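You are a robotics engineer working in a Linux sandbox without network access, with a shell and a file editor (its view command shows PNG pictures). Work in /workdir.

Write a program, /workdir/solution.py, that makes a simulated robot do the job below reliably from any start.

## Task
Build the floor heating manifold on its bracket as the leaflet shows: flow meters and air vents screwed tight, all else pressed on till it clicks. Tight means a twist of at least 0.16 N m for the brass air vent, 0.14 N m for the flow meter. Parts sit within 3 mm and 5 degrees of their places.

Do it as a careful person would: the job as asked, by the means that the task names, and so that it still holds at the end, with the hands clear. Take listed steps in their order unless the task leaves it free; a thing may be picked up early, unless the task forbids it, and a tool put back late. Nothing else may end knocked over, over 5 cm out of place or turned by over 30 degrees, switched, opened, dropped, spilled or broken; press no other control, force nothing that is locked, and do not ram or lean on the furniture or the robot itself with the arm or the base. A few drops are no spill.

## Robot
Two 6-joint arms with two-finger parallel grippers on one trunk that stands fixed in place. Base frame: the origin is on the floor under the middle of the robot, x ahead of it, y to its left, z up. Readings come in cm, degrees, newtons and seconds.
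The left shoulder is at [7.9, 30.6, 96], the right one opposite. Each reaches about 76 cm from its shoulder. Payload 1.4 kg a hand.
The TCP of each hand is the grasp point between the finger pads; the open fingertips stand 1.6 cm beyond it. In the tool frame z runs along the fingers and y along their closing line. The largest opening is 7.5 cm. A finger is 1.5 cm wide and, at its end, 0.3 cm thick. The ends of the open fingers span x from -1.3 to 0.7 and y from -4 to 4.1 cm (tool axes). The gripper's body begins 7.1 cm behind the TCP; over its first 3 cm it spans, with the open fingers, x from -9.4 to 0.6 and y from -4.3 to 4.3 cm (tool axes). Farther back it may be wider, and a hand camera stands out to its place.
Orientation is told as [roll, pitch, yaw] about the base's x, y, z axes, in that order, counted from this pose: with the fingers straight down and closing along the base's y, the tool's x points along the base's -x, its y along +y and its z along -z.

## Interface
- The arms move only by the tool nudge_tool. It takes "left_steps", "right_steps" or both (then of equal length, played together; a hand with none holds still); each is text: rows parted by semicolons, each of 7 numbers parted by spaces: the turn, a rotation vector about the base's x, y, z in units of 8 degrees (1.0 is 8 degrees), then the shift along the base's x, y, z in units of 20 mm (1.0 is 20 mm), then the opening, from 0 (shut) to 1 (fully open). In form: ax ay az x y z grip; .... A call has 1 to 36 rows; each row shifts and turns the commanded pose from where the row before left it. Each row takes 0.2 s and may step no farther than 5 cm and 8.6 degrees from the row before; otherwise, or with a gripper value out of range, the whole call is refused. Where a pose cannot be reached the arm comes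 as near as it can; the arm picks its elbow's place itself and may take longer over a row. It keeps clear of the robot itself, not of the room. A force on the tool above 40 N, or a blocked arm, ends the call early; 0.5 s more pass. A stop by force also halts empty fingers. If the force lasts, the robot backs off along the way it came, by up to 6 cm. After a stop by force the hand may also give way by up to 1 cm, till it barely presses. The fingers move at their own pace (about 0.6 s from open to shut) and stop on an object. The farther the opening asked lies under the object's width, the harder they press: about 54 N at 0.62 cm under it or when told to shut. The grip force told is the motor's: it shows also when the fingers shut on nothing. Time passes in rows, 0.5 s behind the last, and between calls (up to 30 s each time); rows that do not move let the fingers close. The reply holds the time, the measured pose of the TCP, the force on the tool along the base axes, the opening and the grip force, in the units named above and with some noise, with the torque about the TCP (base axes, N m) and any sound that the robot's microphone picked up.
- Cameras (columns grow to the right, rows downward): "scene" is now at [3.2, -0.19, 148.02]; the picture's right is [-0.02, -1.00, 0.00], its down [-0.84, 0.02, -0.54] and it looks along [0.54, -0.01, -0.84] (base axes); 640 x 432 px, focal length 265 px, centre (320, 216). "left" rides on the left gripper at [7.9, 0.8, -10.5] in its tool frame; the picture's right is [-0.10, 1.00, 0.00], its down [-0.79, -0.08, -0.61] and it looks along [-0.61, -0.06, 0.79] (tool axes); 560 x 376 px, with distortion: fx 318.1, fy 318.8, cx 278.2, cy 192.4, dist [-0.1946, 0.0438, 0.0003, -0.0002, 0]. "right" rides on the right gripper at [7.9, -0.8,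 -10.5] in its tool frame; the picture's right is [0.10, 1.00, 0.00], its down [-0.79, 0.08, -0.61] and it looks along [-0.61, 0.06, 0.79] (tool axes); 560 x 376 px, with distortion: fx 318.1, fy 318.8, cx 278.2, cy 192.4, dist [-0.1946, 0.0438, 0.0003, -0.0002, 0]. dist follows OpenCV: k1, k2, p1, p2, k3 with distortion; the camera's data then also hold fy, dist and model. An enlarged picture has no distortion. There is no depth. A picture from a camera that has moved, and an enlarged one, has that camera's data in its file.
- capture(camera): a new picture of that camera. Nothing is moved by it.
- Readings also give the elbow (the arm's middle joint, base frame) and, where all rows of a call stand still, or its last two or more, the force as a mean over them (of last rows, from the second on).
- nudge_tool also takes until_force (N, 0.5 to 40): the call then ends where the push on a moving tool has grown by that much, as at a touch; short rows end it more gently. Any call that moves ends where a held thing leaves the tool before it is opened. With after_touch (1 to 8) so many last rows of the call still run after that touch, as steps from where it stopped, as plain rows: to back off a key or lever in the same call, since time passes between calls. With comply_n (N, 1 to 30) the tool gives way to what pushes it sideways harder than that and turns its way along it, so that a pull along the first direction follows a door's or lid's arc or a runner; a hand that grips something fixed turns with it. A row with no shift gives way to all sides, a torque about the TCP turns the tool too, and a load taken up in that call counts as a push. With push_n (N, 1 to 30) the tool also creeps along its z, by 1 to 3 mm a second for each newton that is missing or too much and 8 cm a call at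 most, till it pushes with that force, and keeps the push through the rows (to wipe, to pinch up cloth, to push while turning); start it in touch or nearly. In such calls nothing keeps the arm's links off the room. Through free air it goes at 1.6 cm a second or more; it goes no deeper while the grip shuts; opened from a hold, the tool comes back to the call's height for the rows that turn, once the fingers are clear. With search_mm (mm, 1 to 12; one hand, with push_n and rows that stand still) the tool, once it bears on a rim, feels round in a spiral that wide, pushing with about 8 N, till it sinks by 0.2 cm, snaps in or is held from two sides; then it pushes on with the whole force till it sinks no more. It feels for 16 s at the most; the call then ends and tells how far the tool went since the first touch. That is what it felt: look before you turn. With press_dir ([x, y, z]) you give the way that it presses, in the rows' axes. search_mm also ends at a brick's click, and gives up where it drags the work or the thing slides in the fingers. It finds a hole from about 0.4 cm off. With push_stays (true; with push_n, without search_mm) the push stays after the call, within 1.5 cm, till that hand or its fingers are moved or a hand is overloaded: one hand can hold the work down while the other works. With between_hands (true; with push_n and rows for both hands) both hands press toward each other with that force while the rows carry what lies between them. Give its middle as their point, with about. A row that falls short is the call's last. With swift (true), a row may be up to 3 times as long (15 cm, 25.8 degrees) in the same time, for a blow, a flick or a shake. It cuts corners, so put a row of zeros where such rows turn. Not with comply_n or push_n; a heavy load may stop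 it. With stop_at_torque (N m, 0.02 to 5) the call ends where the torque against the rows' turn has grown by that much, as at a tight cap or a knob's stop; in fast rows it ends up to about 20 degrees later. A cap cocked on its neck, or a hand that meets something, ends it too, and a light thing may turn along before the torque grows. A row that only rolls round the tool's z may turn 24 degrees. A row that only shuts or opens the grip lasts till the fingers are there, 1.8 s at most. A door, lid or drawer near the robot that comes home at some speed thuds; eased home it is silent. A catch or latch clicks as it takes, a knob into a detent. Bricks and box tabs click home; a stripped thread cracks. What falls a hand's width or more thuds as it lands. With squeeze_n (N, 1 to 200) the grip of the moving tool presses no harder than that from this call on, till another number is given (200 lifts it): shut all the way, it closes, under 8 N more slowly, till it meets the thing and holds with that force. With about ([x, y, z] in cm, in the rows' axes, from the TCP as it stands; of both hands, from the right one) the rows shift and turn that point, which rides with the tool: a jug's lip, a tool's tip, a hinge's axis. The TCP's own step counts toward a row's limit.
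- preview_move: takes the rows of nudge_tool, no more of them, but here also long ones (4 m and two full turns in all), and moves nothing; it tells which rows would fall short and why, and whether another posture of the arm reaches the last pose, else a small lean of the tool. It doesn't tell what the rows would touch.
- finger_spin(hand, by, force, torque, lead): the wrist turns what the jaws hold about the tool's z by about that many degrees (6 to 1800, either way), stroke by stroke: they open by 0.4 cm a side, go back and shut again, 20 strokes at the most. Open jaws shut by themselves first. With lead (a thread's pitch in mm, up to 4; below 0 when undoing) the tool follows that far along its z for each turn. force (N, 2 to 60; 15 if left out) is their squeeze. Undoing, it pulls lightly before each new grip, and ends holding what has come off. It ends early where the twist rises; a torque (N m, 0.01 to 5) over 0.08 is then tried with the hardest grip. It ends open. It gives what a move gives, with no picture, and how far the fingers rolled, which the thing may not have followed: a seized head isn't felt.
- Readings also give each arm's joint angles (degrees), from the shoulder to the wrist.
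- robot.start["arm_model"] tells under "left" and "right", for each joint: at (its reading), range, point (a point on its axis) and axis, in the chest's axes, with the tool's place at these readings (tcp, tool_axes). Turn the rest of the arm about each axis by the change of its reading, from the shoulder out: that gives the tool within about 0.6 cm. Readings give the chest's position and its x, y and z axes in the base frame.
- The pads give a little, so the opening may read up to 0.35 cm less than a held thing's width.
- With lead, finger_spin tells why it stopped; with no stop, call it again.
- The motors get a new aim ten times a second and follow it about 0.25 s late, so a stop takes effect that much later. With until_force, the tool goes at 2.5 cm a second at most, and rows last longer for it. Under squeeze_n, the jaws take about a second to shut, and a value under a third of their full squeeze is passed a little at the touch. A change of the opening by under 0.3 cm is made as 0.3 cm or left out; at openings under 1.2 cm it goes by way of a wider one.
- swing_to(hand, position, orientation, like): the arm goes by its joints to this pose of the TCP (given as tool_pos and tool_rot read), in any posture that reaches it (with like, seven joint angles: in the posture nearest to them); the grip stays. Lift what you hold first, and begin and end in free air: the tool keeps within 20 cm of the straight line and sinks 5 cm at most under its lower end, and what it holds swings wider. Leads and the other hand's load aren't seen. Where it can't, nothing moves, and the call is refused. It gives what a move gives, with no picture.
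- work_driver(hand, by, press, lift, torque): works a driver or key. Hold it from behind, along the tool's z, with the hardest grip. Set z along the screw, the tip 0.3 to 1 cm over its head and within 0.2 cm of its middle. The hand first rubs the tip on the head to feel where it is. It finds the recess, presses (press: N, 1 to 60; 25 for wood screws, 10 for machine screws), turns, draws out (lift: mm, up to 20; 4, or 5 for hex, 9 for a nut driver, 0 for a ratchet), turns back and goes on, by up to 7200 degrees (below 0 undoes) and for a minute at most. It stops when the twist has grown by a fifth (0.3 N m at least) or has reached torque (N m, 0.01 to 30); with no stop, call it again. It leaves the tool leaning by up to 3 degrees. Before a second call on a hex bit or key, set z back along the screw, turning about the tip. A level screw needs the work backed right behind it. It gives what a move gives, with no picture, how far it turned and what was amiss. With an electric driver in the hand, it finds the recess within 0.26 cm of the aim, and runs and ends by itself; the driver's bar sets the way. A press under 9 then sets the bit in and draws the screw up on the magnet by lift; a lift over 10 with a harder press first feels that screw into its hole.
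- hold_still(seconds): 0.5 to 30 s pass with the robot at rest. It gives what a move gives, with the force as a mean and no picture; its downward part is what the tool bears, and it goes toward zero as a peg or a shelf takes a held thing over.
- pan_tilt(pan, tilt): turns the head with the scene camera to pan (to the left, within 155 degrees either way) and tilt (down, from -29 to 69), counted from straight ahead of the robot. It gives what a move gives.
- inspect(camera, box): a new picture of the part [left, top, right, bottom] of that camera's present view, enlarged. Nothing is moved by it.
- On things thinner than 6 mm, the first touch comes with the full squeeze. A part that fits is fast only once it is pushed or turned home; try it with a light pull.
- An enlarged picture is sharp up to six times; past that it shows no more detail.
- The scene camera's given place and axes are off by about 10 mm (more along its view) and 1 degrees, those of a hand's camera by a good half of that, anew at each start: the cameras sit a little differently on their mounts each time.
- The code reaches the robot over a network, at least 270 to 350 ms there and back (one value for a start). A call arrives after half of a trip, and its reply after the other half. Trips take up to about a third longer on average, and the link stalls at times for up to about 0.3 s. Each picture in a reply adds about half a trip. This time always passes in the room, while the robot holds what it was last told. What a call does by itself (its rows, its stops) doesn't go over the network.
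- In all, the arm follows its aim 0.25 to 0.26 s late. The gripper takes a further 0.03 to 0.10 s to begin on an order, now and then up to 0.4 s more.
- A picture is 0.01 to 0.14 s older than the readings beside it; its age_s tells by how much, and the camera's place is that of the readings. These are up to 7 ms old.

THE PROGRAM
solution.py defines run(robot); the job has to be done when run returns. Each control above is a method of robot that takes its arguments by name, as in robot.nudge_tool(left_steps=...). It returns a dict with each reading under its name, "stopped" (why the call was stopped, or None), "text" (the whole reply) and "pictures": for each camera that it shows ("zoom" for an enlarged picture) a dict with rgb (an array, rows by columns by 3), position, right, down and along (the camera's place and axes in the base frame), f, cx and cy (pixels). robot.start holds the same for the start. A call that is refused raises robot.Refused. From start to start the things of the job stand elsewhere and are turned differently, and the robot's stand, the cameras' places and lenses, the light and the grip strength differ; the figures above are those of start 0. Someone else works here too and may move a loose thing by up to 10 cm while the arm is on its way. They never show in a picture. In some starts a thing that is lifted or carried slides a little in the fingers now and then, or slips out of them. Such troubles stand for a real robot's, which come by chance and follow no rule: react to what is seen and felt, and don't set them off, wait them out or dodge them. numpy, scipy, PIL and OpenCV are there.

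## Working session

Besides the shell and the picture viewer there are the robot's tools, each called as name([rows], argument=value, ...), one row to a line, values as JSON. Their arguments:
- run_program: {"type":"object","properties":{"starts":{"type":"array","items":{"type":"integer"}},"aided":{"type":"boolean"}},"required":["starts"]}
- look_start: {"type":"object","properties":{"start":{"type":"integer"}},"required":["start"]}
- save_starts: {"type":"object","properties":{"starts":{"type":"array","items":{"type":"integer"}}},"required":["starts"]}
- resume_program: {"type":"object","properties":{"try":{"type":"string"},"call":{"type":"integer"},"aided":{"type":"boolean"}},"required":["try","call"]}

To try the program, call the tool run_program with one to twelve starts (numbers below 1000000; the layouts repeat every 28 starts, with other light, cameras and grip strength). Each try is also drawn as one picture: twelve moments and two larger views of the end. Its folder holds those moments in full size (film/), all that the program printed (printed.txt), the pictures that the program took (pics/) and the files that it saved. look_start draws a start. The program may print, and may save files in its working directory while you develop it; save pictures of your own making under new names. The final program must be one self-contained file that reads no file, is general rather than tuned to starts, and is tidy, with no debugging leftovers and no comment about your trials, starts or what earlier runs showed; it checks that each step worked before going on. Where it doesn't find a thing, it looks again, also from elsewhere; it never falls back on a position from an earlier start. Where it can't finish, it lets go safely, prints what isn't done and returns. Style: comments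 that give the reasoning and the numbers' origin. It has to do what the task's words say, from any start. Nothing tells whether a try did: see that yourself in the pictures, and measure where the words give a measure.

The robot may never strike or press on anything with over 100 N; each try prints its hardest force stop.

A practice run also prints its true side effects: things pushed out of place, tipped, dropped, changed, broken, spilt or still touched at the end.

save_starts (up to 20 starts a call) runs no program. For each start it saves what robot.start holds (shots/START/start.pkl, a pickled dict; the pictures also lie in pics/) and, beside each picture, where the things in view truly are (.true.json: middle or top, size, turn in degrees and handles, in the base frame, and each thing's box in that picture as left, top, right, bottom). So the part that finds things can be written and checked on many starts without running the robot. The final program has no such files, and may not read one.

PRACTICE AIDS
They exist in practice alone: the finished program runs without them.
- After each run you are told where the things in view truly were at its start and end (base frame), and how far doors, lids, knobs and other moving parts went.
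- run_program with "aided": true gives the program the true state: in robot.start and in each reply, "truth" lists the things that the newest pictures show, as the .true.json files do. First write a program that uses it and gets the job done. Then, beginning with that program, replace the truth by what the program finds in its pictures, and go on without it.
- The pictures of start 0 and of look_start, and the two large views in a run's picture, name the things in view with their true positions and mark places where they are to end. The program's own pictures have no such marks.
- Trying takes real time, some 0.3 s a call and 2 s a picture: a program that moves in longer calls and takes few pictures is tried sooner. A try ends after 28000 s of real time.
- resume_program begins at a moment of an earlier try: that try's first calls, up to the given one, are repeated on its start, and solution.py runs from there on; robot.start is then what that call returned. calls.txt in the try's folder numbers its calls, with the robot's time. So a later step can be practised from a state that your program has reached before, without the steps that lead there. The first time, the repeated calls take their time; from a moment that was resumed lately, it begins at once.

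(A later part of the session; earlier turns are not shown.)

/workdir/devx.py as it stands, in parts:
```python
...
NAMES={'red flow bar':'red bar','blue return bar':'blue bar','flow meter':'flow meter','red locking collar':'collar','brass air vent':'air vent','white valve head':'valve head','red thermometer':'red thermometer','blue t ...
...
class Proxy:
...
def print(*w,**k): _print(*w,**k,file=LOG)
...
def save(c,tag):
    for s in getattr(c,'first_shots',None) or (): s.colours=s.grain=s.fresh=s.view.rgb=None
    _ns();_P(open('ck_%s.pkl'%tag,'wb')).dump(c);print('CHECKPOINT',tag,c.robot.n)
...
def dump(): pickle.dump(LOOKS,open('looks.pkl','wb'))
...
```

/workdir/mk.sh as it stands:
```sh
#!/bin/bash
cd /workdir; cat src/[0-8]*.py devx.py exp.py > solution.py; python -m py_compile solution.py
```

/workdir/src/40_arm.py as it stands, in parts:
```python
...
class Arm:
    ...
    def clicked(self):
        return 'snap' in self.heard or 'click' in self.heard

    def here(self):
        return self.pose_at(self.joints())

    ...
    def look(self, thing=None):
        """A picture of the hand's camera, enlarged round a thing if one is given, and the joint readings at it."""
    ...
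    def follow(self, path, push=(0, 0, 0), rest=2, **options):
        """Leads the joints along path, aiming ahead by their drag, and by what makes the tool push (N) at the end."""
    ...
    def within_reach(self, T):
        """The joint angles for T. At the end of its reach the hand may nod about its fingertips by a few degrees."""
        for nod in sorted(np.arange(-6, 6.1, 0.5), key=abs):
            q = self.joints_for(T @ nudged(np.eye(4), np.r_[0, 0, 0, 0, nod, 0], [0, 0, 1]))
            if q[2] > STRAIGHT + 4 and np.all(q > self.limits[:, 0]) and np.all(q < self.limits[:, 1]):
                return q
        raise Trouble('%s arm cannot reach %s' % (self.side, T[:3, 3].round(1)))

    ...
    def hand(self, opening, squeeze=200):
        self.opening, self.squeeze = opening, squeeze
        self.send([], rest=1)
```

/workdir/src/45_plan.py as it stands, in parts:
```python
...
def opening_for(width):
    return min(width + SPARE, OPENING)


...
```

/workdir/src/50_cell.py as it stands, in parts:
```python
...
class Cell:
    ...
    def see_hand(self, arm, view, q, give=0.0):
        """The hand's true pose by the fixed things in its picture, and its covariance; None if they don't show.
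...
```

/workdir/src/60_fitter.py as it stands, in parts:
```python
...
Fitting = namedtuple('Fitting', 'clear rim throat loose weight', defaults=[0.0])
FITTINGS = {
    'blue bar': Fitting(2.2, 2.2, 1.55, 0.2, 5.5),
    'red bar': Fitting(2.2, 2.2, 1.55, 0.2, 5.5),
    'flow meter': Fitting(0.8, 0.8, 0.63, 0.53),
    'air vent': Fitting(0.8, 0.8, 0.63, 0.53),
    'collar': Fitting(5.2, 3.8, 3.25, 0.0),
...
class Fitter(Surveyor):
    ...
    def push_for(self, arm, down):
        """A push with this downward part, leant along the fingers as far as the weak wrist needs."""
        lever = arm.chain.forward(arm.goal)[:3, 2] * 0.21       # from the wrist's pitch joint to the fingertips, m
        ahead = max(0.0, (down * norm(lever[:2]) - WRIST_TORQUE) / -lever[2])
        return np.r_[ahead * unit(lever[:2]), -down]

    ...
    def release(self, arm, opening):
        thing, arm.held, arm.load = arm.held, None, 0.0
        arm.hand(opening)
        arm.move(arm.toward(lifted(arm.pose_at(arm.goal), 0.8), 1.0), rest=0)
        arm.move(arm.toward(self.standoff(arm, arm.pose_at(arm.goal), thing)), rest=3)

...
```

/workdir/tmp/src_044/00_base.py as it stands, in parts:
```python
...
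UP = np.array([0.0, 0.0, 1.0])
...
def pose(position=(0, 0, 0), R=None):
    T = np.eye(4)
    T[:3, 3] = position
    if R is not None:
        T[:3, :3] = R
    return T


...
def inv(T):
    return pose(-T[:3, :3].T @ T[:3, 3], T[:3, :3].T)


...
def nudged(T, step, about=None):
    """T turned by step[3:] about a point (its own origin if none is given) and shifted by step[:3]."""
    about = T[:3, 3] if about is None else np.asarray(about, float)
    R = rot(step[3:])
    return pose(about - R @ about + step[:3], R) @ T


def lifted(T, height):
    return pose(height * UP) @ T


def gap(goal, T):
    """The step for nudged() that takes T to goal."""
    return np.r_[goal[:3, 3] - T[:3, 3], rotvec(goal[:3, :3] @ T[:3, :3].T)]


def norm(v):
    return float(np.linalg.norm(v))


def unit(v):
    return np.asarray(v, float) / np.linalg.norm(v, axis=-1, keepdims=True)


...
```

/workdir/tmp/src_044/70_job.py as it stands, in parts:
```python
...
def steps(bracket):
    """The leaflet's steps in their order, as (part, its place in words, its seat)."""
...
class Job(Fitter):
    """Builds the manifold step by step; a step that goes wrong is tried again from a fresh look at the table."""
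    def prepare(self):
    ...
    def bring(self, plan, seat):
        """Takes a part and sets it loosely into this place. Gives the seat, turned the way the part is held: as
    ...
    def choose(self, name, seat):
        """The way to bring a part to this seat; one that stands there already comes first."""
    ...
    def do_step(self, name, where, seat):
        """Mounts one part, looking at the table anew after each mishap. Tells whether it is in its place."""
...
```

```bash
cd /workdir && grep -h "torque grew" runs/033_start2/log.txt | head -1; cat > exp.py <<'E'
def run(robot):
    try: go(robot)
    finally: dump()
def peek(c,arm,seat,tag):
    view,q=arm.look()
    seen=c.see_hand(arm,view,q,give=0.4);T=seen[0] if seen else arm.here()
    ts=sorted([t for t in c.robot.truth if NAMES.get(t['name'])=='valve head'],key=lambda t:norm(np.array(t['centre'])-seat[:3,3]))[:1]
    print('PEEK',tag,[(t['centre'],t['tilt'],t['foot_top_z']) for t in ts],'hand',gap(T@HOLD[0],seat),'joints',gap(arm.here()@HOLD[0],seat),'F',arm.force(),arm.heard)
HOLD=[None]
def go(robot):
    c=Job(Proxy(robot));c.prepare()
    for i in (0,1): c.do_step(*c.steps[i])
    save(c,'1')
    for i,shift in zip((10,11,12),(0.25,-0.25,0)):
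        name,_,seat=c.steps[i]
        plan=c.choose(name,seat);arm,thing=plan.arm,plan.thing
        turned,felt=c.bring(plan,seat);HOLD[0]=arm.hold.copy()
        way=unit(arm.here()[:3,2]*[1,1,0]);print('CASE',shift,way)
        peek(c,arm,turned,'in')
        home=pose(shift*way)@lifted(felt,0.2)
        wr=[arm.within_reach(nudged(home,np.r_[0,0,0,t])@inv(arm.hold)) for t in ((1,0,3.5),(0,1,0),(-1,0,-3.5),(0,-1,0),(0,0,0))]
        for force in range(0,50,5):
            arm.follow(wr if force>5 else wr[-1:],push=c.push_for(arm,force),rest=1)
            peek(c,arm,turned,'push %d'%force)
            if arm.clicked() or norm(arm.force())>32: break
        arm.follow(wr[-1:]);peek(c,arm,turned,'eased')
        for s in (-0.5,0.5,0):
            arm.follow([arm.within_reach(pose(s*way)@lifted(felt,0.0)@inv(arm.hold))]);peek(c,arm,turned,'moved %.1f'%s)
        c.release(arm,opening_for(4.0));peek(c,arm,turned,'released')
        thing.pose=seat;thing.fixed=True
E
./mk.sh
```

```text
(no output)
```

run_program(starts=[0,4], aided=true)

```text
start 0: the program ran to its end; ended at 421 s after 213 calls; force stops 0; side effects: none; picture: runs/044_start0/film.png
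truly, at the start (base frame, cm): red flow bar middle [49.3, 28.2, 78.3], turned 23.0 degrees; blue return bar middle [52.4, 20.8, 78.3], turned 23.0 degrees; flow meter middle [68.7, -28.8, 78.6], turned -97.0 degrees; flow meter middle [68.0, -34.7, 78.6], turned -97.0 degrees; flow meter middle [67.2, -40.7, 78.6], turned -97.0 degrees; red locking collar middle [45.2, 4.8, 74.9], turned -81.0 degrees; red locking collar middle [41.5, -7.4, 74.9], turned -108.0 degrees; red locking collar middle [44.7, -14.5, 74.9], turned -66.0 degrees; brass air vent middle [62.7, -28.1, 78.3], turned -97.0 degrees; brass air vent middle [61.3, -40.0, 78.3], turned -97.0 degrees; white valve head middle [44.8, -20.9, 76.7], turned -63.0 degrees; white valve head middle [46.9, -34.9, 76.7], turned -100.0 degrees; white valve head middle [43.7, -44.6, 76.7], turned -88.0 degrees; red thermometer middle [56.2, -27.3, 75.8], turned -97.0 degrees; blue thermometer middle [54.8, -39.2, 75.8], turned -97.0 degrees; bar rest middle [51.5, 24.8, 75.3], turned -67.0 degrees
truly, at the end (base frame, cm): red flow bar middle [62.5, -5.7, 84.3], turned -90.0 degrees; blue return bar middle [52.5, -5.7, 80.3], turned -90.0 degrees; flow meter middle [68.7, -28.8, 78.6], turned -97.0 degrees; flow meter middle [68.0, -34.7, 78.6], turned -97.0 degrees; flow meter middle [67.2, -40.7, 78.6], turned -97.0 degrees; red locking collar middle [45.2, 4.8, 74.9], turned -81.0 degrees; red locking collar middle [41.5, -7.4, 74.9], turned -108.0 degrees; red locking collar middle [44.7, -14.5, 74.9], turned -66.0 degrees; brass air vent middle [62.7, -28.1, 78.3], turned -97.0 degrees; brass air vent middle [61.3, -40.0, 78.3], turned -97.0 degrees; white valve head middle [52.5, -1.0, 84.9], turned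 -26.0 degrees; white valve head middle [52.6, -12.0, 84.9], turned -63.0 degrees; white valve head middle [52.5, -6.5, 84.9], turned -88.0 degrees; red thermometer middle [56.2, -27.3, 75.8], turned -97.0 degrees; blue thermometer middle [54.8, -39.2, 75.8], turned -97.0 degrees; drilled parts block middle [61.7, -34.0, 75.1], turned -97.0 degrees

start 4: the program ran to its end; ended at 428 s after 217 calls; force stops 0; side effects: none; picture: runs/044_start4/film.png
truly, at the start (base frame, cm): red flow bar middle [48.6, 28.8, 78.3], turned 6.0 degrees; blue return bar middle [49.4, 20.8, 78.3], turned 6.0 degrees; flow meter middle [67.7, -27.3, 78.6], turned -90.0 degrees; flow meter middle [67.7, -33.3, 78.6], turned -90.0 degrees; flow meter middle [67.7, -39.3, 78.6], turned -90.0 degrees; red locking collar middle [42.6, 9.0, 74.9], turned -102.0 degrees; red locking collar middle [43.3, 0.9, 74.9], turned -68.0 degrees; red locking collar middle [43.5, -10.5, 74.9], turned -61.0 degrees; brass air vent middle [61.7, -27.3, 78.3], turned -90.0 degrees; brass air vent middle [61.7, -39.3, 78.3], turned -90.0 degrees; white valve head middle [45.4, -21.1, 76.7], turned -65.0 degrees; white valve head middle [42.7, -28.9, 76.7], turned -96.0 degrees; white valve head middle [46.1, -35.6, 76.7], turned -102.0 degrees; red thermometer middle [55.2, -27.2, 75.8], turned -90.0 degrees; blue thermometer middle [55.2, -39.2, 75.8], turned -90.0 degrees; bar rest middle [49.7, 24.9, 75.3], turned -84.0 degrees
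truly, at the end (base frame, cm): red flow bar middle [62.5, -0.7, 84.3], turned -90.0 degrees; blue return bar middle [52.5, -0.7, 80.3], turned -90.0 degrees; flow meter middle [67.7, -33.3, 78.6], turned -90.0 degrees; flow meter middle [67.7, -39.3, 78.6], turned -90.0 degrees; red locking collar middle [42.6, 9.0, 74.9], turned -102.0 degrees; red locking collar middle [43.3, 0.9, 74.9], turned -68.0 degrees; red locking collar middle [43.5, -10.5, 74.9], turned -61.0 degrees; brass air vent middle [61.7, -27.3, 78.3], turned -90.0 degrees; brass air vent middle [61.7, -39.3, 78.3], turned -90.0 degrees; white valve head middle [52.6, 4.0, 84.9], turned -13.0 degrees; white valve head middle [52.6, -1.4, 84.9], turned -44.0 degrees; white valve head middle [52.5, -7.0, 84.8], turned -13.0 degrees; red thermometer middle [55.2, -27.2, 75.8], turned -90.0 degrees; blue thermometer middle [55.2, -39.2, 75.8], turned -90.0 degrees; drilled parts block middle [61.4, -33.3, 75.1], turned -90.0 degrees; wiring chart middle [84.0, -24.0, 87.2], turned 90.0 degrees
```

```bash
cd /workdir; grep -hE "^PEEK|^CASE" runs/044_start[04]/log.txt | sed -E 's/ +/ /g; s/\[ /[/g; s/PEEK //' | cut -c1-215
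```

```text
CASE 0.25 [0.99 -0.12 -0. ]
in [([52.5, -1.0, 85.4], 1, [82.6, 88.1])] hand [-0.16 -0.01 0.59 0.34 -0.58 0.24] joints [-0.12 0.05 0.48 0.23 -0.3 0.19] F [-3.81 0.39 8.65] 
push 0 [([52.5, -1.0, 85.4], 1, [82.6, 88.1])] hand [-0.16 -0.01 0.59 0.51 -0.34 0.12] joints [-0.1 0.06 0.43 0.44 -0.03 -0. ] F [-7.5 1.7 6. ] 
push 5 [([52.5, -1.0, 85.3], 1, [82.6, 88.1])] hand [-0.15 -0.01 0.54 0.33 -0.14 -0.27] joints [-0.18 0.09 0.24 0.36 0.39 -0.52] F [-5.2 0.5 13.3] 
push 10 [([52.5, -1.0, 85.2], 1, [82.4, 87.9])] hand [-0.15 -0. 0.41 0.32 0.28 -0.69] joints [-0.37 0.01 -0.04 0.43 1.07 -1.1 ] F [-4.1 2.8 15.4] 
push 15 [([52.5, -1.0, 84.9], 2, [82.1, 87.7])] hand [-0.17 -0.01 0.12 -0.11 0.76 -0.61] joints [-0.57 0.06 -0.48 0.32 1.88 -1.24] F [-2. 1.4 17.1] heard: snap
eased [([52.5, -1.0, 84.9], 2, [82.1, 87.7])] hand [-0.17 -0.01 0.11 -0.01 0.81 -0.56] joints [-0.17 -0.06 0.04 -0.11 1.02 -0.69] F [-4.67 2.76 3.79] heard: snap
moved -0.5 [([52.5, -1.0, 84.9], 0, [82.2, 87.6])] hand [-0.18 -0.02 0.11 -0.45 -0.76 -0.08] joints [-0.28 -0.24 0.24 -0.66 -0.74 -0.47] F [4.64 -2.13 -1.97] heard: snap
moved 0.5 [([52.5, -1.0, 84.9], 2, [82.1, 87.6])] hand [-0.17 -0.01 0.1 0.6 0.66 -0.11] joints [-0.05 0.09 -0.04 0.54 0.93 -0.2 ] F [-7.96 2.92 4.81] heard: snap
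moved 0.0 [([52.5, -1.0, 84.9], 1, [82.1, 87.6])] hand [-0.17 -0.01 0.1 0.04 -0.16 -0.11] joints [-0.12 -0.06 0.15 -0.19 -0.11 -0.22] F [0.9 -1.26 1.19] heard: snap
released [([52.5, -1.0, 84.9], 1, [82.1, 87.6])] hand [-4.07 0.59 4.56 -0.24 -0.63 0.32] joints [-4.17 0.46 4.61 -0.45 -0.58 0.07] F [1.88 -1.5 -0.6 ] heard: snap
CASE -0.25 [0.92 0.38 -0. ]
in [([52.5, -6.5, 85.4], 1, [82.7, 88.2])] hand [-0.1 -0.03 0.57 0.09 0.09 -0.08] joints [-0.13 -0.14 0.48 -0.08 0.25 -0.26] F [-5.3 -1.84 9.12] 
push 0 [([52.4, -6.5, 85.4], 2, [82.6, 88.2])] hand [-0.1 -0.03 0.54 0.48 -0.33 0. ] joints [-0.1 -0.12 0.63 0.41 -0.37 -0.17] F [1.8 0.6 2.1] 
push 5 [([52.4, -6.6, 85.4], 2, [82.6, 88.2])] hand [-0.1 -0.03 0.54 0.62 -0.54 -0. ] joints [-0.25 -0.08 0.47 0.51 -0.31 0.01] F [2.2 1.6 4.8] 
push 10 [([52.4, -6.5, 85.3], 2, [82.5, 88.1])] hand [-0.1 -0.03 0.41 0.61 -0.36 -0.36] joints [-0.48 -0.2 -0.01 0.23 0.6 -0.37] F [-0.6 -0.4 10.4] 
push 15 [([52.4, -6.5, 85.1], 2, [82.3, 87.9])] hand [-0.1 -0.03 0.27 0.64 -0.17 -0.39] joints [-0.59 -0.19 -0.27 0.22 1.04 -0.31] F [1. 1.1 13.5] 
push 20 [([52.4, -6.5, 85.0], 2, [82.2, 87.8])] hand [-0.1 -0.02 0.13 0.65 -0.13 -0.56] joints [-0.93 -0.31 -0.72 -0.07 1.57 -0.37] F [4.7 2.8 14.7] 
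push 25 [([52.4, -6.6, 84.9], 2, [82.1, 87.7])] hand [-0.11 -0.02 0. 0.78 0.03 -0.6 ] joints [-1.04 -0.34 -0.95 0.09 2.02 -0.39] F [7.3 3.2 17. ] heard: snap
eased [([52.4, -6.6, 84.9], 2, [82.1, 87.7])] hand [-0.11 -0.03 0.01 0.96 0.11 -0.42] joints [-0.13 -0.08 0.1 0.85 0. -0.52] F [2.29 1.39 -6.69] heard: snap
moved -0.5 [([52.4, -6.6, 84.9], 3, [82.1, 87.7])] hand [-0.11 -0.03 0.02 1.24 -0.41 -0.43] joints [-0.19 0.04 0.24 1.14 -0.66 -0.4 ] F [6.49 3.66 -6.29] heard: snap
moved 0.5 [([52.5, -6.5, 84.9], 1, [82.1, 87.6])] hand [-0.11 -0.03 0.02 0.24 1.1 -0.22] joints [-0.12 -0.06 -0.04 0.02 1.1 -0.27] F [-8.36 -3.47 5.99] heard: snap
moved 0.0 [([52.5, -6.5, 84.9], 2, [82.1, 87.6])] hand [-0.1 -0.03 0.01 0.55 0.4 -0.16] joints [-0.14 0.03 0.13 0.41 0.2 -0.2 ] F [1.17 0.97 0.96] heard: snap
released [([52.5, -6.5, 84.9], 2, [82.1, 87.6])] hand [-3.67 -1.78 4.48 0.59 -0.66 -0.17] joints [-3.73 -1.68 4.63 0.44 -0.63 -0.31] F [1.72 0.85 -0.1 ] heard: snap
CASE 0 [0.5 0.86 -0. ]
in [([52.6, -12.0, 85.4], 1, [82.6, 88.1])] hand [0. -0.02 0.57 0.32 -0. -0.31] joints [-0.06 -0.02 0.45 0.07 0.02 -0.32] F [-3.5 -2.72 6.66] 
push 0 [([52.6, -12.0, 85.4], 1, [82.6, 88.1])] hand [0.01 -0.01 0.57 0.37 0.07 -0.37] joints [-0.05 0.01 0.46 0.16 0.12 -0.34] F [-5.3 -3.7 6. ] 
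push 5 [([52.6, -12.0, 85.3], 1, [82.6, 88.1])] hand [0.01 -0.01 0.54 0.49 0.25 -0.42] joints [-0.14 -0.08 0.28 0.06 0.51 -0.52] F [-3.5 -2.3 11.1] 
push 10 [([52.6, -12.0, 85.2], 1, [82.4, 87.9])] hand [0.01 -0. 0.36 0.63 0.38 -0.66] joints [-0.28 -0.16 0.03 0.05 0.93 -0.73] F [-0.3 -1.6 13.4] 
push 15 [([52.6, -11.9, 85.0], 2, [82.2, 87.8])] hand [0.01 -0. 0.18 -0.08 0.39 -0.73] joints [-0.39 -0.41 -0.29 -0.78 1.42 -1.09] F [-0.6 -0.3 15.2] 
push 20 [([52.6, -11.9, 84.9], 2, [82.1, 87.6])] hand [-0.01 -0.04 0.04 -0.52 0.25 -0.42] joints [-0.61 -0.55 -0.67 -1.3 1.73 -0.93] F [0.1 1.2 17.7] heard: snap
eased [([52.6, -12.0, 84.9], 2, [82.1, 87.6])] hand [-0.01 -0.03 0.04 -0.29 0.43 -0.36] joints [0.03 -0.24 0.07 -0.37 0.33 -0.51] F [-1.69 -0.16 -1.86] heard: snap
moved -0.5 [([52.5, -12.0, 84.9], 0, [82.1, 87.6])] hand [-0.01 -0.03 0.05 0.45 -0.3 -0.18] joints [0.07 -0.34 0.17 0.28 -0.57 -0.42] F [3.38 2.44 -1.72] heard: snap
moved 0.5 [([52.6, -12.0, 84.9], 2, [82.1, 87.6])] hand [-0. -0.02 0.05 -0.19 0.77 -0.4 ] joints [-0.08 0.08 -0.04 -0.38 0.76 -0.27] F [-5.71 -5.44 4.57] heard: snap
moved 0.0 [([52.6, -12.0, 84.9], 1, [82.1, 87.6])] hand [-0.01 -0.03 0.05 0.04 0.3 -0.4 ] joints [0.02 -0.14 0.16 -0.07 0.04 -0.42] F [1.72 -0.06 0.8 ] heard: snap
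released [([52.6, -12.0, 84.9], 1, [82.1, 87.6])] hand [-1.93 -3.26 4.68 0.48 -0.38 0.36] joints [-1.9 -3.48 4.74 0.3 -0.55 0.07] F [2.42 0.51 0.03] heard: snap
CASE 0.25 [0.93 0.37 -0. ]
in [([52.6, 4.1, 85.3], 3, [82.5, 88.1])] hand [-0.01 -0.02 0.58 -0.31 -0.56 -0.26] joints [-0.05 0. 0.5 -0.4 -0.55 -0.48] F [-4.75 -2.43 8.89] 
push 0 [([52.6, 4.1, 85.3], 3, [82.4, 88.1])] hand [-0. -0.02 0.57 -0.61 -0.23 -0.18] joints [0.03 -0.08 0.49 -0.68 -0.14 -0.3 ] F [-8. -4.1 5.5] 
push 5 [([52.7, 4.1, 85.3], 4, [82.4, 88.1])] hand [-0. -0.02 0.54 -0.55 0.15 0.04] joints [-0.08 -0.15 0.27 -0.91 0.51 0. ] F [-4.2 -1.4 13. ] 
push 10 [([52.6, 4.1, 85.0], 4, [82.2, 87.9])] hand [-0.01 -0.03 0.31 -0.49 0.25 -0.49] joints [-0.19 -0.19 -0.09 -0.92 0.83 -0.46] F [-3.7 -2.3 13.4] 
push 15 [([52.6, 4.1, 84.9], 4, [82.0, 87.8])] hand [-0.02 -0.03 0.19 -0.62 0.45 -0.27] joints [-0.36 -0.34 -0.46 -1.39 1.48 -0.2 ] F [-4.1 -2.1 17.3] heard: snap
eased [([52.7, 4.1, 84.9], 4, [82.0, 87.8])] hand [-0.02 -0.03 0.19 -0.69 0.69 -0.22] joints [0.02 -0.1 0.16 -0.69 0.73 -0.45] F [-5.75 -3.27 3.65] heard: snap
moved -0.5 [([52.6, 4.0, 84.9], 2, [82.1, 87.7])] hand [-0.02 -0.03 0.16 0.54 -0.77 -0.22] joints [-0.07 0.03 0.35 0.49 -0.92 -0.36] F [3.02 2.44 -0.46] heard: snap
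moved 0.5 [([52.7, 4.1, 84.9], 4, [82.0, 87.8])] hand [-0.01 -0.03 0.19 -0.75 0.74 0.05] joints [0.09 -0.12 0.06 -0.85 0.79 -0.19] F [-10.3 -5.09 7.01] heard: snap
moved 0.0 [([52.6, 4.1, 84.9], 3, [82.1, 87.7])] hand [-0.02 -0.03 0.18 -0.01 -0.14 0.09] joints [0. -0.01 0.26 -0.03 -0.29 -0.2 ] F [-0.65 0.08 3.23] heard: snap
released [([52.6, 4.0, 84.9], 3, [82.1, 87.7])] hand [-3.79 -1.57 4.52 0.32 -0.56 0.18] joints [-3.9 -1.43 4.67 0.18 -0.61 0.12] F [1.93 1.48 -0.21] heard: snap
CASE -0.25 [0.93 0.37 -0. ]
in [([52.6, -1.4, 85.3], 3, [82.5, 88.2])] hand [0. 0.01 0.59 -0.18 -0.4 -0.26] joints [0.03 -0.07 0.48 -0.23 -0.3 -0.48] F [-8.56 -4.78 12.82] 
push 0 [([52.6, -1.4, 85.3], 3, [82.5, 88.1])] hand [0.01 0.01 0.59 0.03 -0.73 -0.19] joints [0.07 -0.14 0.62 0.09 -0.7 -0.4 ] F [-3. -0.2 4.8] 
push 5 [([52.6, -1.4, 85.3], 3, [82.5, 88.1])] hand [0.01 0.01 0.58 0.19 -0.95 -0.18] joints [-0.04 -0.16 0.5 0.06 -0.68 -0.24] F [-0.5 -0.1 7.5] 
push 10 [([52.6, -1.4, 85.2], 3, [82.4, 88.0])] hand [0.01 0. 0.45 0.2 -0.93 -0.65] joints [-0.23 -0.28 0.03 -0.21 -0.06 -0.66] F [-3.4 -1.2 14.7] 
push 15 [([52.6, -1.4, 85.0], 3, [82.2, 87.8])] hand [-0. 0. 0.27 0.07 -0.25 -0.74] joints [-0.4 -0.34 -0.31 -0.56 0.95 -0.7 ] F [-1.5 -0.6 17.3] 
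push 20 [([52.6, -1.5, 84.9], 3, [82.1, 87.7])] hand [-0.01 -0.01 0.12 -0.07 -0.56 -0.47] joints [-0.66 -0.55 -0.74 -0.82 1.19 -0.53] F [1.4 1. 18.4] heard: snap
eased [([52.6, -1.4, 84.9], 3, [82.1, 87.7])] hand [-0.02 -0.01 0.17 -0.04 0. -0.46] joints [-0.12 0.08 0.17 0.07 0.13 -0.44] F [-4.17 -3.11 1.23] heard: snap
moved -0.5 [([52.6, -1.5, 84.9], 2, [82.1, 87.7])] hand [-0.02 -0.01 0.16 0.5 -0.81 -0.49] joints [-0.11 0.07 0.31 0.56 -0.84 -0.54] F [2.93 1.34 -0.43] heard: snap
moved 0.5 [([52.7, -1.4, 84.9], 4, [82.0, 87.8])] hand [-0.01 -0.01 0.19 -0.75 0.66 -0.24] joints [0.06 -0.14 0.08 -0.74 0.78 -0.44] F [-13.44 -6.46 10.02] heard: snap
moved 0.0 [([52.6, -1.4, 84.9], 3, [82.1, 87.8])] hand [-0.01 -0.01 0.19 -0.16 -0.2 -0.26] joints [0. -0.06 0.28 -0.09 -0.25 -0.49] F [-1.05 -0.26 3.47] heard: snap
released [([52.6, -1.4, 84.9], 3, [82.1, 87.8])] hand [-3.5 -1.23 4.52 0.7 -1.34 -0.25] joints [-3.55 -1.22 4.69 0.59 -0.96 -0.2 ] F [2.2 1.17 -0.18] heard: snap
CASE 0 [0.5 0.86 -0. ]
in [([52.5, -7.0, 85.6], 1, [82.9, 88.3])] hand [-0.02 0.01 0.68 0.18 0.06 -0.55] joints [-0.01 0.04 0.58 0.07 0.29 -0.45] F [-4.08 -4.17 8.05] 
push 0 [([52.5, -7.0, 85.6], 1, [82.8, 88.3])] hand [-0.01 0.02 0.66 0.18 0.04 -0.57] joints [-0.01 0.07 0.58 0.1 0.24 -0.42] F [-4.5 -5.7 7.6] 
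push 5 [([52.5, -7.0, 85.4], 1, [82.6, 88.1])] hand [-0.04 0.02 0.52 0.23 0.39 -0.86] joints [-0.07 -0.04 0.25 -0.22 0.53 -0.75] F [-4.6 -4.3 10.9] 
push 10 [([52.5, -7.0, 85.2], 1, [82.4, 88.0])] hand [-0.03 0.02 0.33 -0.06 0.49 -1.05] joints [-0.08 -0.34 -0.04 -0.42 1.03 -1.27] F [-3.2 -1.8 11.3] 
push 15 [([52.5, -7.0, 85.0], 1, [82.2, 87.8])] hand [-0.03 0.02 0.13 -0.53 0.41 -0.96] joints [-0.24 -0.52 -0.4 -1.19 1.41 -1.34] F [-1.7 0.1 15. ] 
push 20 [([52.5, -7.0, 84.8], 1, [82.1, 87.6])] hand [-0.04 -0.01 -0.05 -0.79 0.38 -0.79] joints [-0.35 -0.63 -0.74 -1.51 1.71 -1.21] F [0.1 1.3 16.4] heard: snap
eased [([52.5, -7.0, 84.8], 1, [82.1, 87.6])] hand [-0.06 -0.01 -0.03 -0.32 0.29 -0.74] joints [0.08 -0.26 -0.01 -0.37 0.18 -0.74] F [0.05 0.52 -0.74] heard: snap
moved -0.5 [([52.5, -7.0, 84.8], 0, [82.1, 87.5])] hand [-0.05 -0.01 -0.02 0.05 -0.32 -0.49] joints [0.13 -0.3 0.12 -0.01 -0.65 -0.55] F [5.25 4.01 -4.54] heard: snap
moved 0.5 [([52.5, -7.0, 84.8], 1, [82.1, 87.6])] hand [-0.03 -0.01 -0.04 -0.48 0.55 -0.37] joints [-0.03 0.07 -0.09 -0.42 0.59 -0.22] F [-6.38 -5.64 3.71] heard: snap
moved 0.0 [([52.5, -7.0, 84.8], 1, [82.1, 87.6])] hand [-0.04 -0.01 -0.03 0.09 0.26 -0.31] joints [0.1 -0.22 0.07 0.02 -0.02 -0.34] F [1.74 0.01 0.4 ] heard: snap
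released [([52.5, -7.0, 84.8], 1, [82.1, 87.6])] hand [-2.12 -3.72 4.08 0.51 -0.83 0.03] joints [-1.95 -3.9 4.23 0.28 -0.62 -0.06] F [1.95 0.6 -0.15] heard: snap
```

```bash
cd /workdir && cat > exp.py <<'E'
def run(robot):
    try: go(robot)
    finally: dump()
def peek(c,arm,seat,tag,way):
    view,q=arm.look()
    ts=sorted([t for t in c.robot.truth if NAMES.get(t['name'])=='valve head'],key=lambda t:norm(np.array(t['centre'])-seat[:3,3]))[:1]
    print('PEEK %s:t%s,z%.1f,F%.0f/%.0f'%(tag,ts[0]['tilt'],sum(ts[0]['foot_top_z'])/2-84.85,arm.force()@way,arm.force()[2]),ts[0]['centre'][:2] if tag=='out' else '')
def go(robot):
    FITTINGS['valve head']=Fitting(1.15,1.15,0.8,0.6)
    c=Job(Proxy(robot));c.prepare()
    for i in (0,1): c.do_step(*c.steps[i])
    save(c,'1');k=int(abs(c.things[-1].pose[0,3])*1000)
    for i in (10,11,12):
        V=(i+k)%3
        name,_,seat=c.steps[i]
        plan=c.choose(name,seat);arm,thing=plan.arm,plan.thing
        turned,felt=c.bring(plan,seat)
        way=unit(arm.here()[:3,2]*[1,1,0]);print('CASE',V,plan.tilt,plan.set_azimuth)
        peek(c,arm,turned,'in',way)
        if V==2:
            held,arm.held=arm.held,None;arm.hand(4.6);peek(c,arm,turned,'open',way);arm.hand(0);arm.held=held;peek(c,arm,turned,'shut',way)
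        home=lifted(felt,0.5)
        for force in range(0,50,5):
            wr=[arm.within_reach(nudged(home,np.r_[0,0,0,t])@inv(arm.hold)) for t in ((1,0,3.5),(0,1,0),(-1,0,-3.5),(0,-1,0),(0,0,0))]
            arm.follow(wr if force>5 else wr[-1:],push=c.push_for(arm,force),rest=1)
            peek(c,arm,turned,'p%d'%force,way)
            if arm.clicked() or norm(arm.force())>32: break
            if V==0: home=lifted(felt,np.clip(gap(arm.here()@arm.hold,felt)[2]+0.04*force-0.15,0,0.5))
            else: home=pose(0.05*(arm.force()@way)*way-0.1*UP*(force>0))@home
        arm.follow([arm.within_reach(felt@inv(arm.hold))])
        c.release(arm,opening_for(4.0));peek(c,arm,turned,'out',way)
        thing.pose=seat;thing.fixed=True
E
./mk.sh; cat > pe.sh <<'E'
for d in runs/$1_start*; do echo "# $d"; grep -hE "^PEEK|^CASE" $d/log.txt | sed 's/PEEK //' | tr '\n' ' ' | sed 's/CASE/\n/g' | tr -s ' ' | tail -n +2; echo; done | grep .
E
chmod +x pe.sh
```

```text
(no output)
```

run_program(starts=[4,9,12,28], aided=true)

```text
start 4: the program ran to its end; ended at 398 s after 192 calls; force stops 0; side effects: none; picture: runs/045_start4/film.png
truly, at the start (base frame, cm): red flow bar middle [48.6, 28.8, 78.3], turned 6.0 degrees; blue return bar middle [49.4, 20.8, 78.3], turned 6.0 degrees; flow meter middle [67.7, -27.3, 78.6], turned -90.0 degrees; flow meter middle [67.7, -33.3, 78.6], turned -90.0 degrees; flow meter middle [67.7, -39.3, 78.6], turned -90.0 degrees; red locking collar middle [42.6, 9.0, 74.9], turned -102.0 degrees; red locking collar middle [43.3, 0.9, 74.9], turned -68.0 degrees; red locking collar middle [43.5, -10.5, 74.9], turned -61.0 degrees; brass air vent middle [61.7, -27.3, 78.3], turned -90.0 degrees; brass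 air vent middle [61.7, -39.3, 78.3], turned -90.0 degrees; white valve head middle [45.4, -21.1, 76.7], turned -65.0 degrees; white valve head middle [42.7, -28.9, 76.7], turned -96.0 degrees; white valve head middle [46.1, -35.6, 76.7], turned -102.0 degrees; red thermometer middle [55.2, -27.2, 75.8], turned -90.0 degrees; blue thermometer middle [55.2, -39.2, 75.8], turned -90.0 degrees; bar rest middle [49.7, 24.9, 75.3], turned -84.0 degrees
truly, at the end (base frame, cm): red flow bar middle [62.5, -0.7, 84.3], turned -90.0 degrees; blue return bar middle [52.5, -0.7, 80.3], turned -90.0 degrees; flow meter middle [67.7, -33.3, 78.6], turned -90.0 degrees; flow meter middle [67.7, -39.3, 78.6], turned -90.0 degrees; red locking collar middle [42.6, 9.0, 74.9], turned -102.0 degrees; red locking collar middle [43.3, 0.9, 74.9], turned -68.0 degrees; red locking collar middle [43.5, -10.5, 74.9], turned -61.0 degrees; brass air vent middle [61.7, -27.3, 78.3], turned -90.0 degrees; brass air vent middle [61.7, -39.3, 78.3], turned -90.0 degrees; white valve head middle [52.6, 4.0, 84.9], turned -13.0 degrees; white valve head middle [52.5, -1.5, 84.8], turned -44.0 degrees; white valve head middle [52.5, -7.0, 84.8], turned -13.0 degrees; red thermometer middle [55.2, -27.2, 75.8], turned -90.0 degrees; blue thermometer middle [55.2, -39.2, 75.8], turned -90.0 degrees; drilled parts block middle [61.4, -33.3, 75.1], turned -90.0 degrees; wiring chart middle [84.0, -24.0, 87.2], turned 90.0 degrees

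start 9: the program crashed; ended at 277 s after 124 calls; force stops 0; side effects: none; picture: runs/045_start9/film.png
truly, at the start (base frame, cm): red flow bar middle [55.0, 34.0, 78.3], turned -6.0 degrees; blue return bar middle [54.1, 26.0, 78.3], turned -6.0 degrees; flow meter middle [63.5, -22.8, 78.6], turned -78.0 degrees; flow meter middle [64.8, -28.6, 78.6], turned -78.0 degrees; flow meter middle [66.0, -34.5, 78.6], turned -78.0 degrees; red locking collar middle [42.8, 13.6, 74.9], turned -94.0 degrees; red locking collar middle [44.9, 5.9, 74.9], turned -113.0 degrees; red locking collar middle [46.0, -9.1, 74.9], turned -101.0 degrees; brass air vent middle [57.6, -24.0, 78.3], turned -78.0 degrees; brass air vent middle [60.1, -35.8, 78.3], turned -78.0 degrees; white valve head middle [41.2, -20.8, 76.7], turned -102.0 degrees; white valve head middle [44.3, -29.8, 76.7], turned -86.0 degrees; white valve head middle [41.0, -40.0, 76.7], turned -89.0 degrees; red thermometer middle [51.3, -25.4, 75.8], turned -78.0 degrees; blue thermometer middle [53.8, -37.1, 75.8], turned -78.0 degrees; bar rest middle [55.3, 29.9, 75.3], turned -96.0 degrees
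truly, at the end (base frame, cm): red flow bar middle [62.5, -0.7, 84.3], turned -90.0 degrees; blue return bar middle [52.5, -0.7, 80.3], turned -90.0 degrees; flow meter middle [63.5, -22.8, 78.6], turned -78.0 degrees; flow meter middle [64.8, -28.6, 78.6], turned -78.0 degrees; flow meter middle [66.0, -34.5, 78.6], turned -78.0 degrees; red locking collar middle [42.8, 13.6, 74.9], turned -94.0 degrees; red locking collar middle [44.9, 5.9, 74.9], turned -113.0 degrees; red locking collar middle [46.0, -9.1, 74.9], turned -101.0 degrees; brass air vent middle [57.6, -24.0, 78.3], turned -78.0 degrees; brass air vent middle [60.1, -35.8, 78.3], turned -78.0 degrees; white valve head middle [52.6, 4.0, 84.8], turned -88.0 degrees; white valve head middle [44.3, -29.8, 76.7], turned -86.0 degrees; white valve head middle [41.7, -40.3, 76.7], turned -90.0 degrees; red thermometer middle [51.3, -25.4, 75.8], turned -78.0 degrees; blue thermometer middle [53.8, -37.1, 75.8], turned -78.0 degrees; drilled parts block middle [58.6, -30.0, 75.1], turned -78.0 degrees
Traceback (most recent call last):
  File "solution.py", line 2243, in run
    try: go(robot)
         ~~^^^^^^^
  File "solution.py", line 2258, in go
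    turned,felt=c.bring(plan,seat)
                ~~~~~~~^^^^^^^^^^^
  File "solution.py", line 1950, in bring
    self.take(plan)
    ~~~~~~~~~^^^^^^
  File "solution.py", line 1697, in take
    self.locate_thing(arm, view, q, thing, 0.2)
    ~~~~~~~~~~~~~~~~~^^^^^^^^^^^^^^^^^^^^^^^^^^
  File "solution.py", line 1312, in locate_thing
    raise Trouble('the %s is not where it was' % thing.name)
devns.Trouble: the valve head is not where it was

start 12: the program ran to its end; ended at 477 s after 226 calls; force stops 0; side effects: none; picture: runs/045_start12/film.png
truly, at the start (base frame, cm): red flow bar middle [49.2, 32.1, 78.3], turned -1.0 degrees; blue return bar middle [49.0, 24.1, 78.3], turned -1.0 degrees; flow meter middle [65.9, -25.8, 78.6], turned -88.0 degrees; flow meter middle [66.2, -31.8, 78.6], turned -88.0 degrees; flow meter middle [66.4, -37.8, 78.6], turned -88.0 degrees; red locking collar middle [44.7, 13.1, 74.9], turned -116.0 degrees; red locking collar middle [44.7, 4.8, 74.9], turned -74.0 degrees; red locking collar middle [44.3, -15.8, 74.9], turned -120.0 degrees; brass air vent middle [59.9, -26.0, 78.3], turned -88.0 degrees; brass air vent middle [60.4, -38.0, 78.3], turned -88.0 degrees; white valve head middle [41.4, -23.0, 76.7], turned -88.0 degrees; white valve head middle [46.7, -30.3, 76.7], turned -80.0 degrees; white valve head middle [46.7, -39.4, 76.7], turned -76.0 degrees; red thermometer middle [53.4, -26.3, 75.8], turned -88.0 degrees; blue thermometer middle [53.9, -38.3, 75.8], turned -88.0 degrees; bar rest middle [49.9, 28.1, 75.3], turned -91.0 degrees
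truly, at the end (base frame, cm): red flow bar middle [62.5, -0.7, 84.3], turned -90.0 degrees; blue return bar middle [52.5, -0.7, 80.3], turned -90.0 degrees; flow meter middle [65.9, -25.8, 78.6], turned -88.0 degrees; flow meter middle [66.2, -31.8, 78.6], turned -88.0 degrees; flow meter middle [66.4, -37.8, 78.6], turned -88.0 degrees; red locking collar middle [44.7, 13.1, 74.9], turned -116.0 degrees; red locking collar middle [44.7, 4.8, 74.9], turned -74.0 degrees; red locking collar middle [44.3, -15.8, 74.9], turned -120.0 degrees; brass air vent middle [59.9, -26.0, 78.3], turned -88.0 degrees; brass air vent middle [60.4, -38.0, 78.3], turned -88.0 degrees; white valve head middle [52.6, 4.0, 84.9], turned -90.0 degrees; white valve head middle [52.5, -7.0, 84.8], turned -28.0 degrees; white valve head middle [52.6, -1.5, 84.9], turned -77.0 degrees; red thermometer middle [53.4, -26.3, 75.8], turned -88.0 degrees; blue thermometer middle [53.9, -38.3, 75.8], turned -88.0 degrees; drilled parts block middle [59.9, -32.0, 75.1], turned -88.0 degrees

start 28: the program ran to its end; ended at 400 s after 189 calls; force stops 0; side effects: none; picture: runs/045_start28/film.png
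truly, at the start (base frame, cm): red flow bar middle [49.3, 28.2, 78.3], turned 23.0 degrees; blue return bar middle [52.4, 20.8, 78.3], turned 23.0 degrees; flow meter middle [68.7, -28.8, 78.6], turned -97.0 degrees; flow meter middle [68.0, -34.7, 78.6], turned -97.0 degrees; red locking collar middle [45.2, 4.8, 74.9], turned -81.0 degrees; red locking collar middle [41.5, -7.4, 74.9], turned -108.0 degrees; red locking collar middle [44.7, -14.5, 74.9], turned -66.0 degrees; brass air vent middle [62.7, -28.1, 78.3], turned -97.0 degrees; brass air vent middle [61.3, -40.0, 78.3], turned -97.0 degrees; white valve head middle [44.8, -20.9, 76.7], turned -63.0 degrees; white valve head middle [46.9, -34.9, 76.7], turned -100.0 degrees; white valve head middle [43.7, -44.6, 76.7], turned -88.0 degrees; red thermometer middle [56.2, -27.3, 75.8], turned -97.0 degrees; blue thermometer middle [54.8, -39.2, 75.8], turned -97.0 degrees; bar rest middle [51.5, 24.8, 75.3], turned -67.0 degrees; drilled parts block middle [61.7, -34.0, 75.1], turned -97.0 degrees
truly, at the end (base frame, cm): red flow bar middle [62.5, -5.7, 84.3], turned -90.0 degrees; blue return bar middle [52.5, -5.7, 80.3], turned -90.0 degrees; flow meter middle [68.7, -28.8, 78.6], turned -97.0 degrees; flow meter middle [68.0, -34.7, 78.6], turned -97.0 degrees; flow meter middle [67.2, -40.7, 78.6], turned -97.0 degrees; red locking collar middle [45.2, 4.8, 74.9], turned -81.0 degrees; red locking collar middle [41.5, -7.4, 74.9], turned -108.0 degrees; red locking collar middle [44.7, -14.5, 74.9], turned -66.0 degrees; brass air vent middle [61.3, -40.0, 78.3], turned -97.0 degrees; white valve head middle [52.5, -1.0, 84.8], turned -77.0 degrees; white valve head middle [52.5, -12.0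, 84.8], turned -63.0 degrees; white valve head middle [52.6, -6.5, 84.9], turned -87.0 degrees; red thermometer middle [56.2, -27.3, 75.8], turned -97.0 degrees; blue thermometer middle [54.8, -39.2, 75.8], turned -97.0 degrees; drilled parts block middle [61.7, -34.0, 75.1], turned -97.0 degrees; wiring chart middle [84.0, -29.0, 87.2], turned 90.0 degrees
```

```bash
cd /workdir; ./pe.sh 045
```

```text
# runs/045_start12
 1 50 22.5 in:t3,z0.5,F-2/3 p0:t3,z0.5,F-4/2 p5:t3,z0.6,F2/4 p10:t3,z0.4,F-1/10 p15:t3,z0.1,F2/11 out:t3,z0.1,F2/-0 [52.6, 4.0] 
 2 50 22.5 in:t3,z0.6,F3/-1 open:t3,z0.6,F2/-1 shut:t3,z0.6,F0/-0 p0:t3,z0.6,F-2/0 p5:t3,z0.6,F4/3 p10:t4,z0.4,F-2/10 p15:t3,z0.2,F1/13 p20:t3,z0.1,F3/15 out:t3,z0.1,F2/-1 [52.6, -1.4] 
 0 50 75.0 in:t0,z0.7,F0/0 p0:t0,z0.7,F-1/1 p5:t0,z0.6,F-2/9 p10:t0,z0.4,F-0/12 p15:t0,z0.1,F3/13 p20:t0,z-0.0,F1/18 out:t0,z-0.0,F1/-1 [52.5, -7.0] 
# runs/045_start28
 2 50 -60.0 in:t1,z0.7,F-2/5 open:t1,z0.7,F-0/1 shut:t1,z0.7,F-0/1 p0:t1,z0.7,F-3/3 p5:t1,z0.6,F2/2 p10:t0,z0.4,F1/7 p15:t0,z0.0,F2/11 out:t0,z-0.0,F2/-0 [52.5, -1.0] 
 0 55 22.5 in:t3,z0.6,F-2/4 p0:t3,z0.6,F-5/3 p5:t3,z0.6,F-2/10 p10:t3,z0.4,F0/8 p15:t3,z0.2,F-1/16 p20:t3,z0.1,F-3/21 out:t2,z0.1,F2/-0 [52.6, -6.5] 
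 1 55 60.0 in:t0,z0.8,F-3/5 p0:t0,z0.8,F-5/4 p5:t0,z0.8,F4/1 p10:t0,z0.5,F1/8 p15:t0,z0.2,F-0/16 p20:t0,z-0.0,F4/15 out:t0,z-0.0,F1/-0 [52.5, -12.0] 
# runs/045_start4
 0 55 22.5 in:t3,z0.5,F-5/7 p0:t3,z0.5,F-8/5 p5:t3,z0.4,F-5/14 p10:t4,z0.1,F-1/8 p15:t4,z0.1,F-3/17 out:t4,z0.1,F2/-1 [52.7, 4.0] 
 1 55 22.5 in:t1,z0.7,F-2/3 p0:t1,z0.7,F-3/4 p5:t1,z0.6,F2/2 p10:t0,z0.5,F1/9 p15:t0,z0.4,F1/13 p20:t0,z0.2,F3/17 p25:t0,z-0.0,F0/20 out:t1,z0.0,F2/-0 [52.5, -1.5] 
 2 55 60.0 in:t1,z0.6,F-4/3 open:t1,z0.6,F-0/1 shut:t1,z0.6,F-1/1 p0:t1,z0.6,F-5/5 p5:t1,z0.6,F1/-0 p10:t1,z0.4,F-2/12 p15:t1,z0.2,F1/15 p20:t1,z0.0,F3/18 out:t1,z0.0,F1/-0 [52.5, -7.0] 
# runs/045_start9
 0 55 -22.5 in:t0,z0.6,F-4/6 p0:t0,z0.6,F-6/3 p5:t0,z0.5,F-4/11 p10:t1,z0.4,F-2/11 p15:t1,z0.0,F1/14 out:t1,z0.0,F2/-1 [52.6, 4.0] 
```

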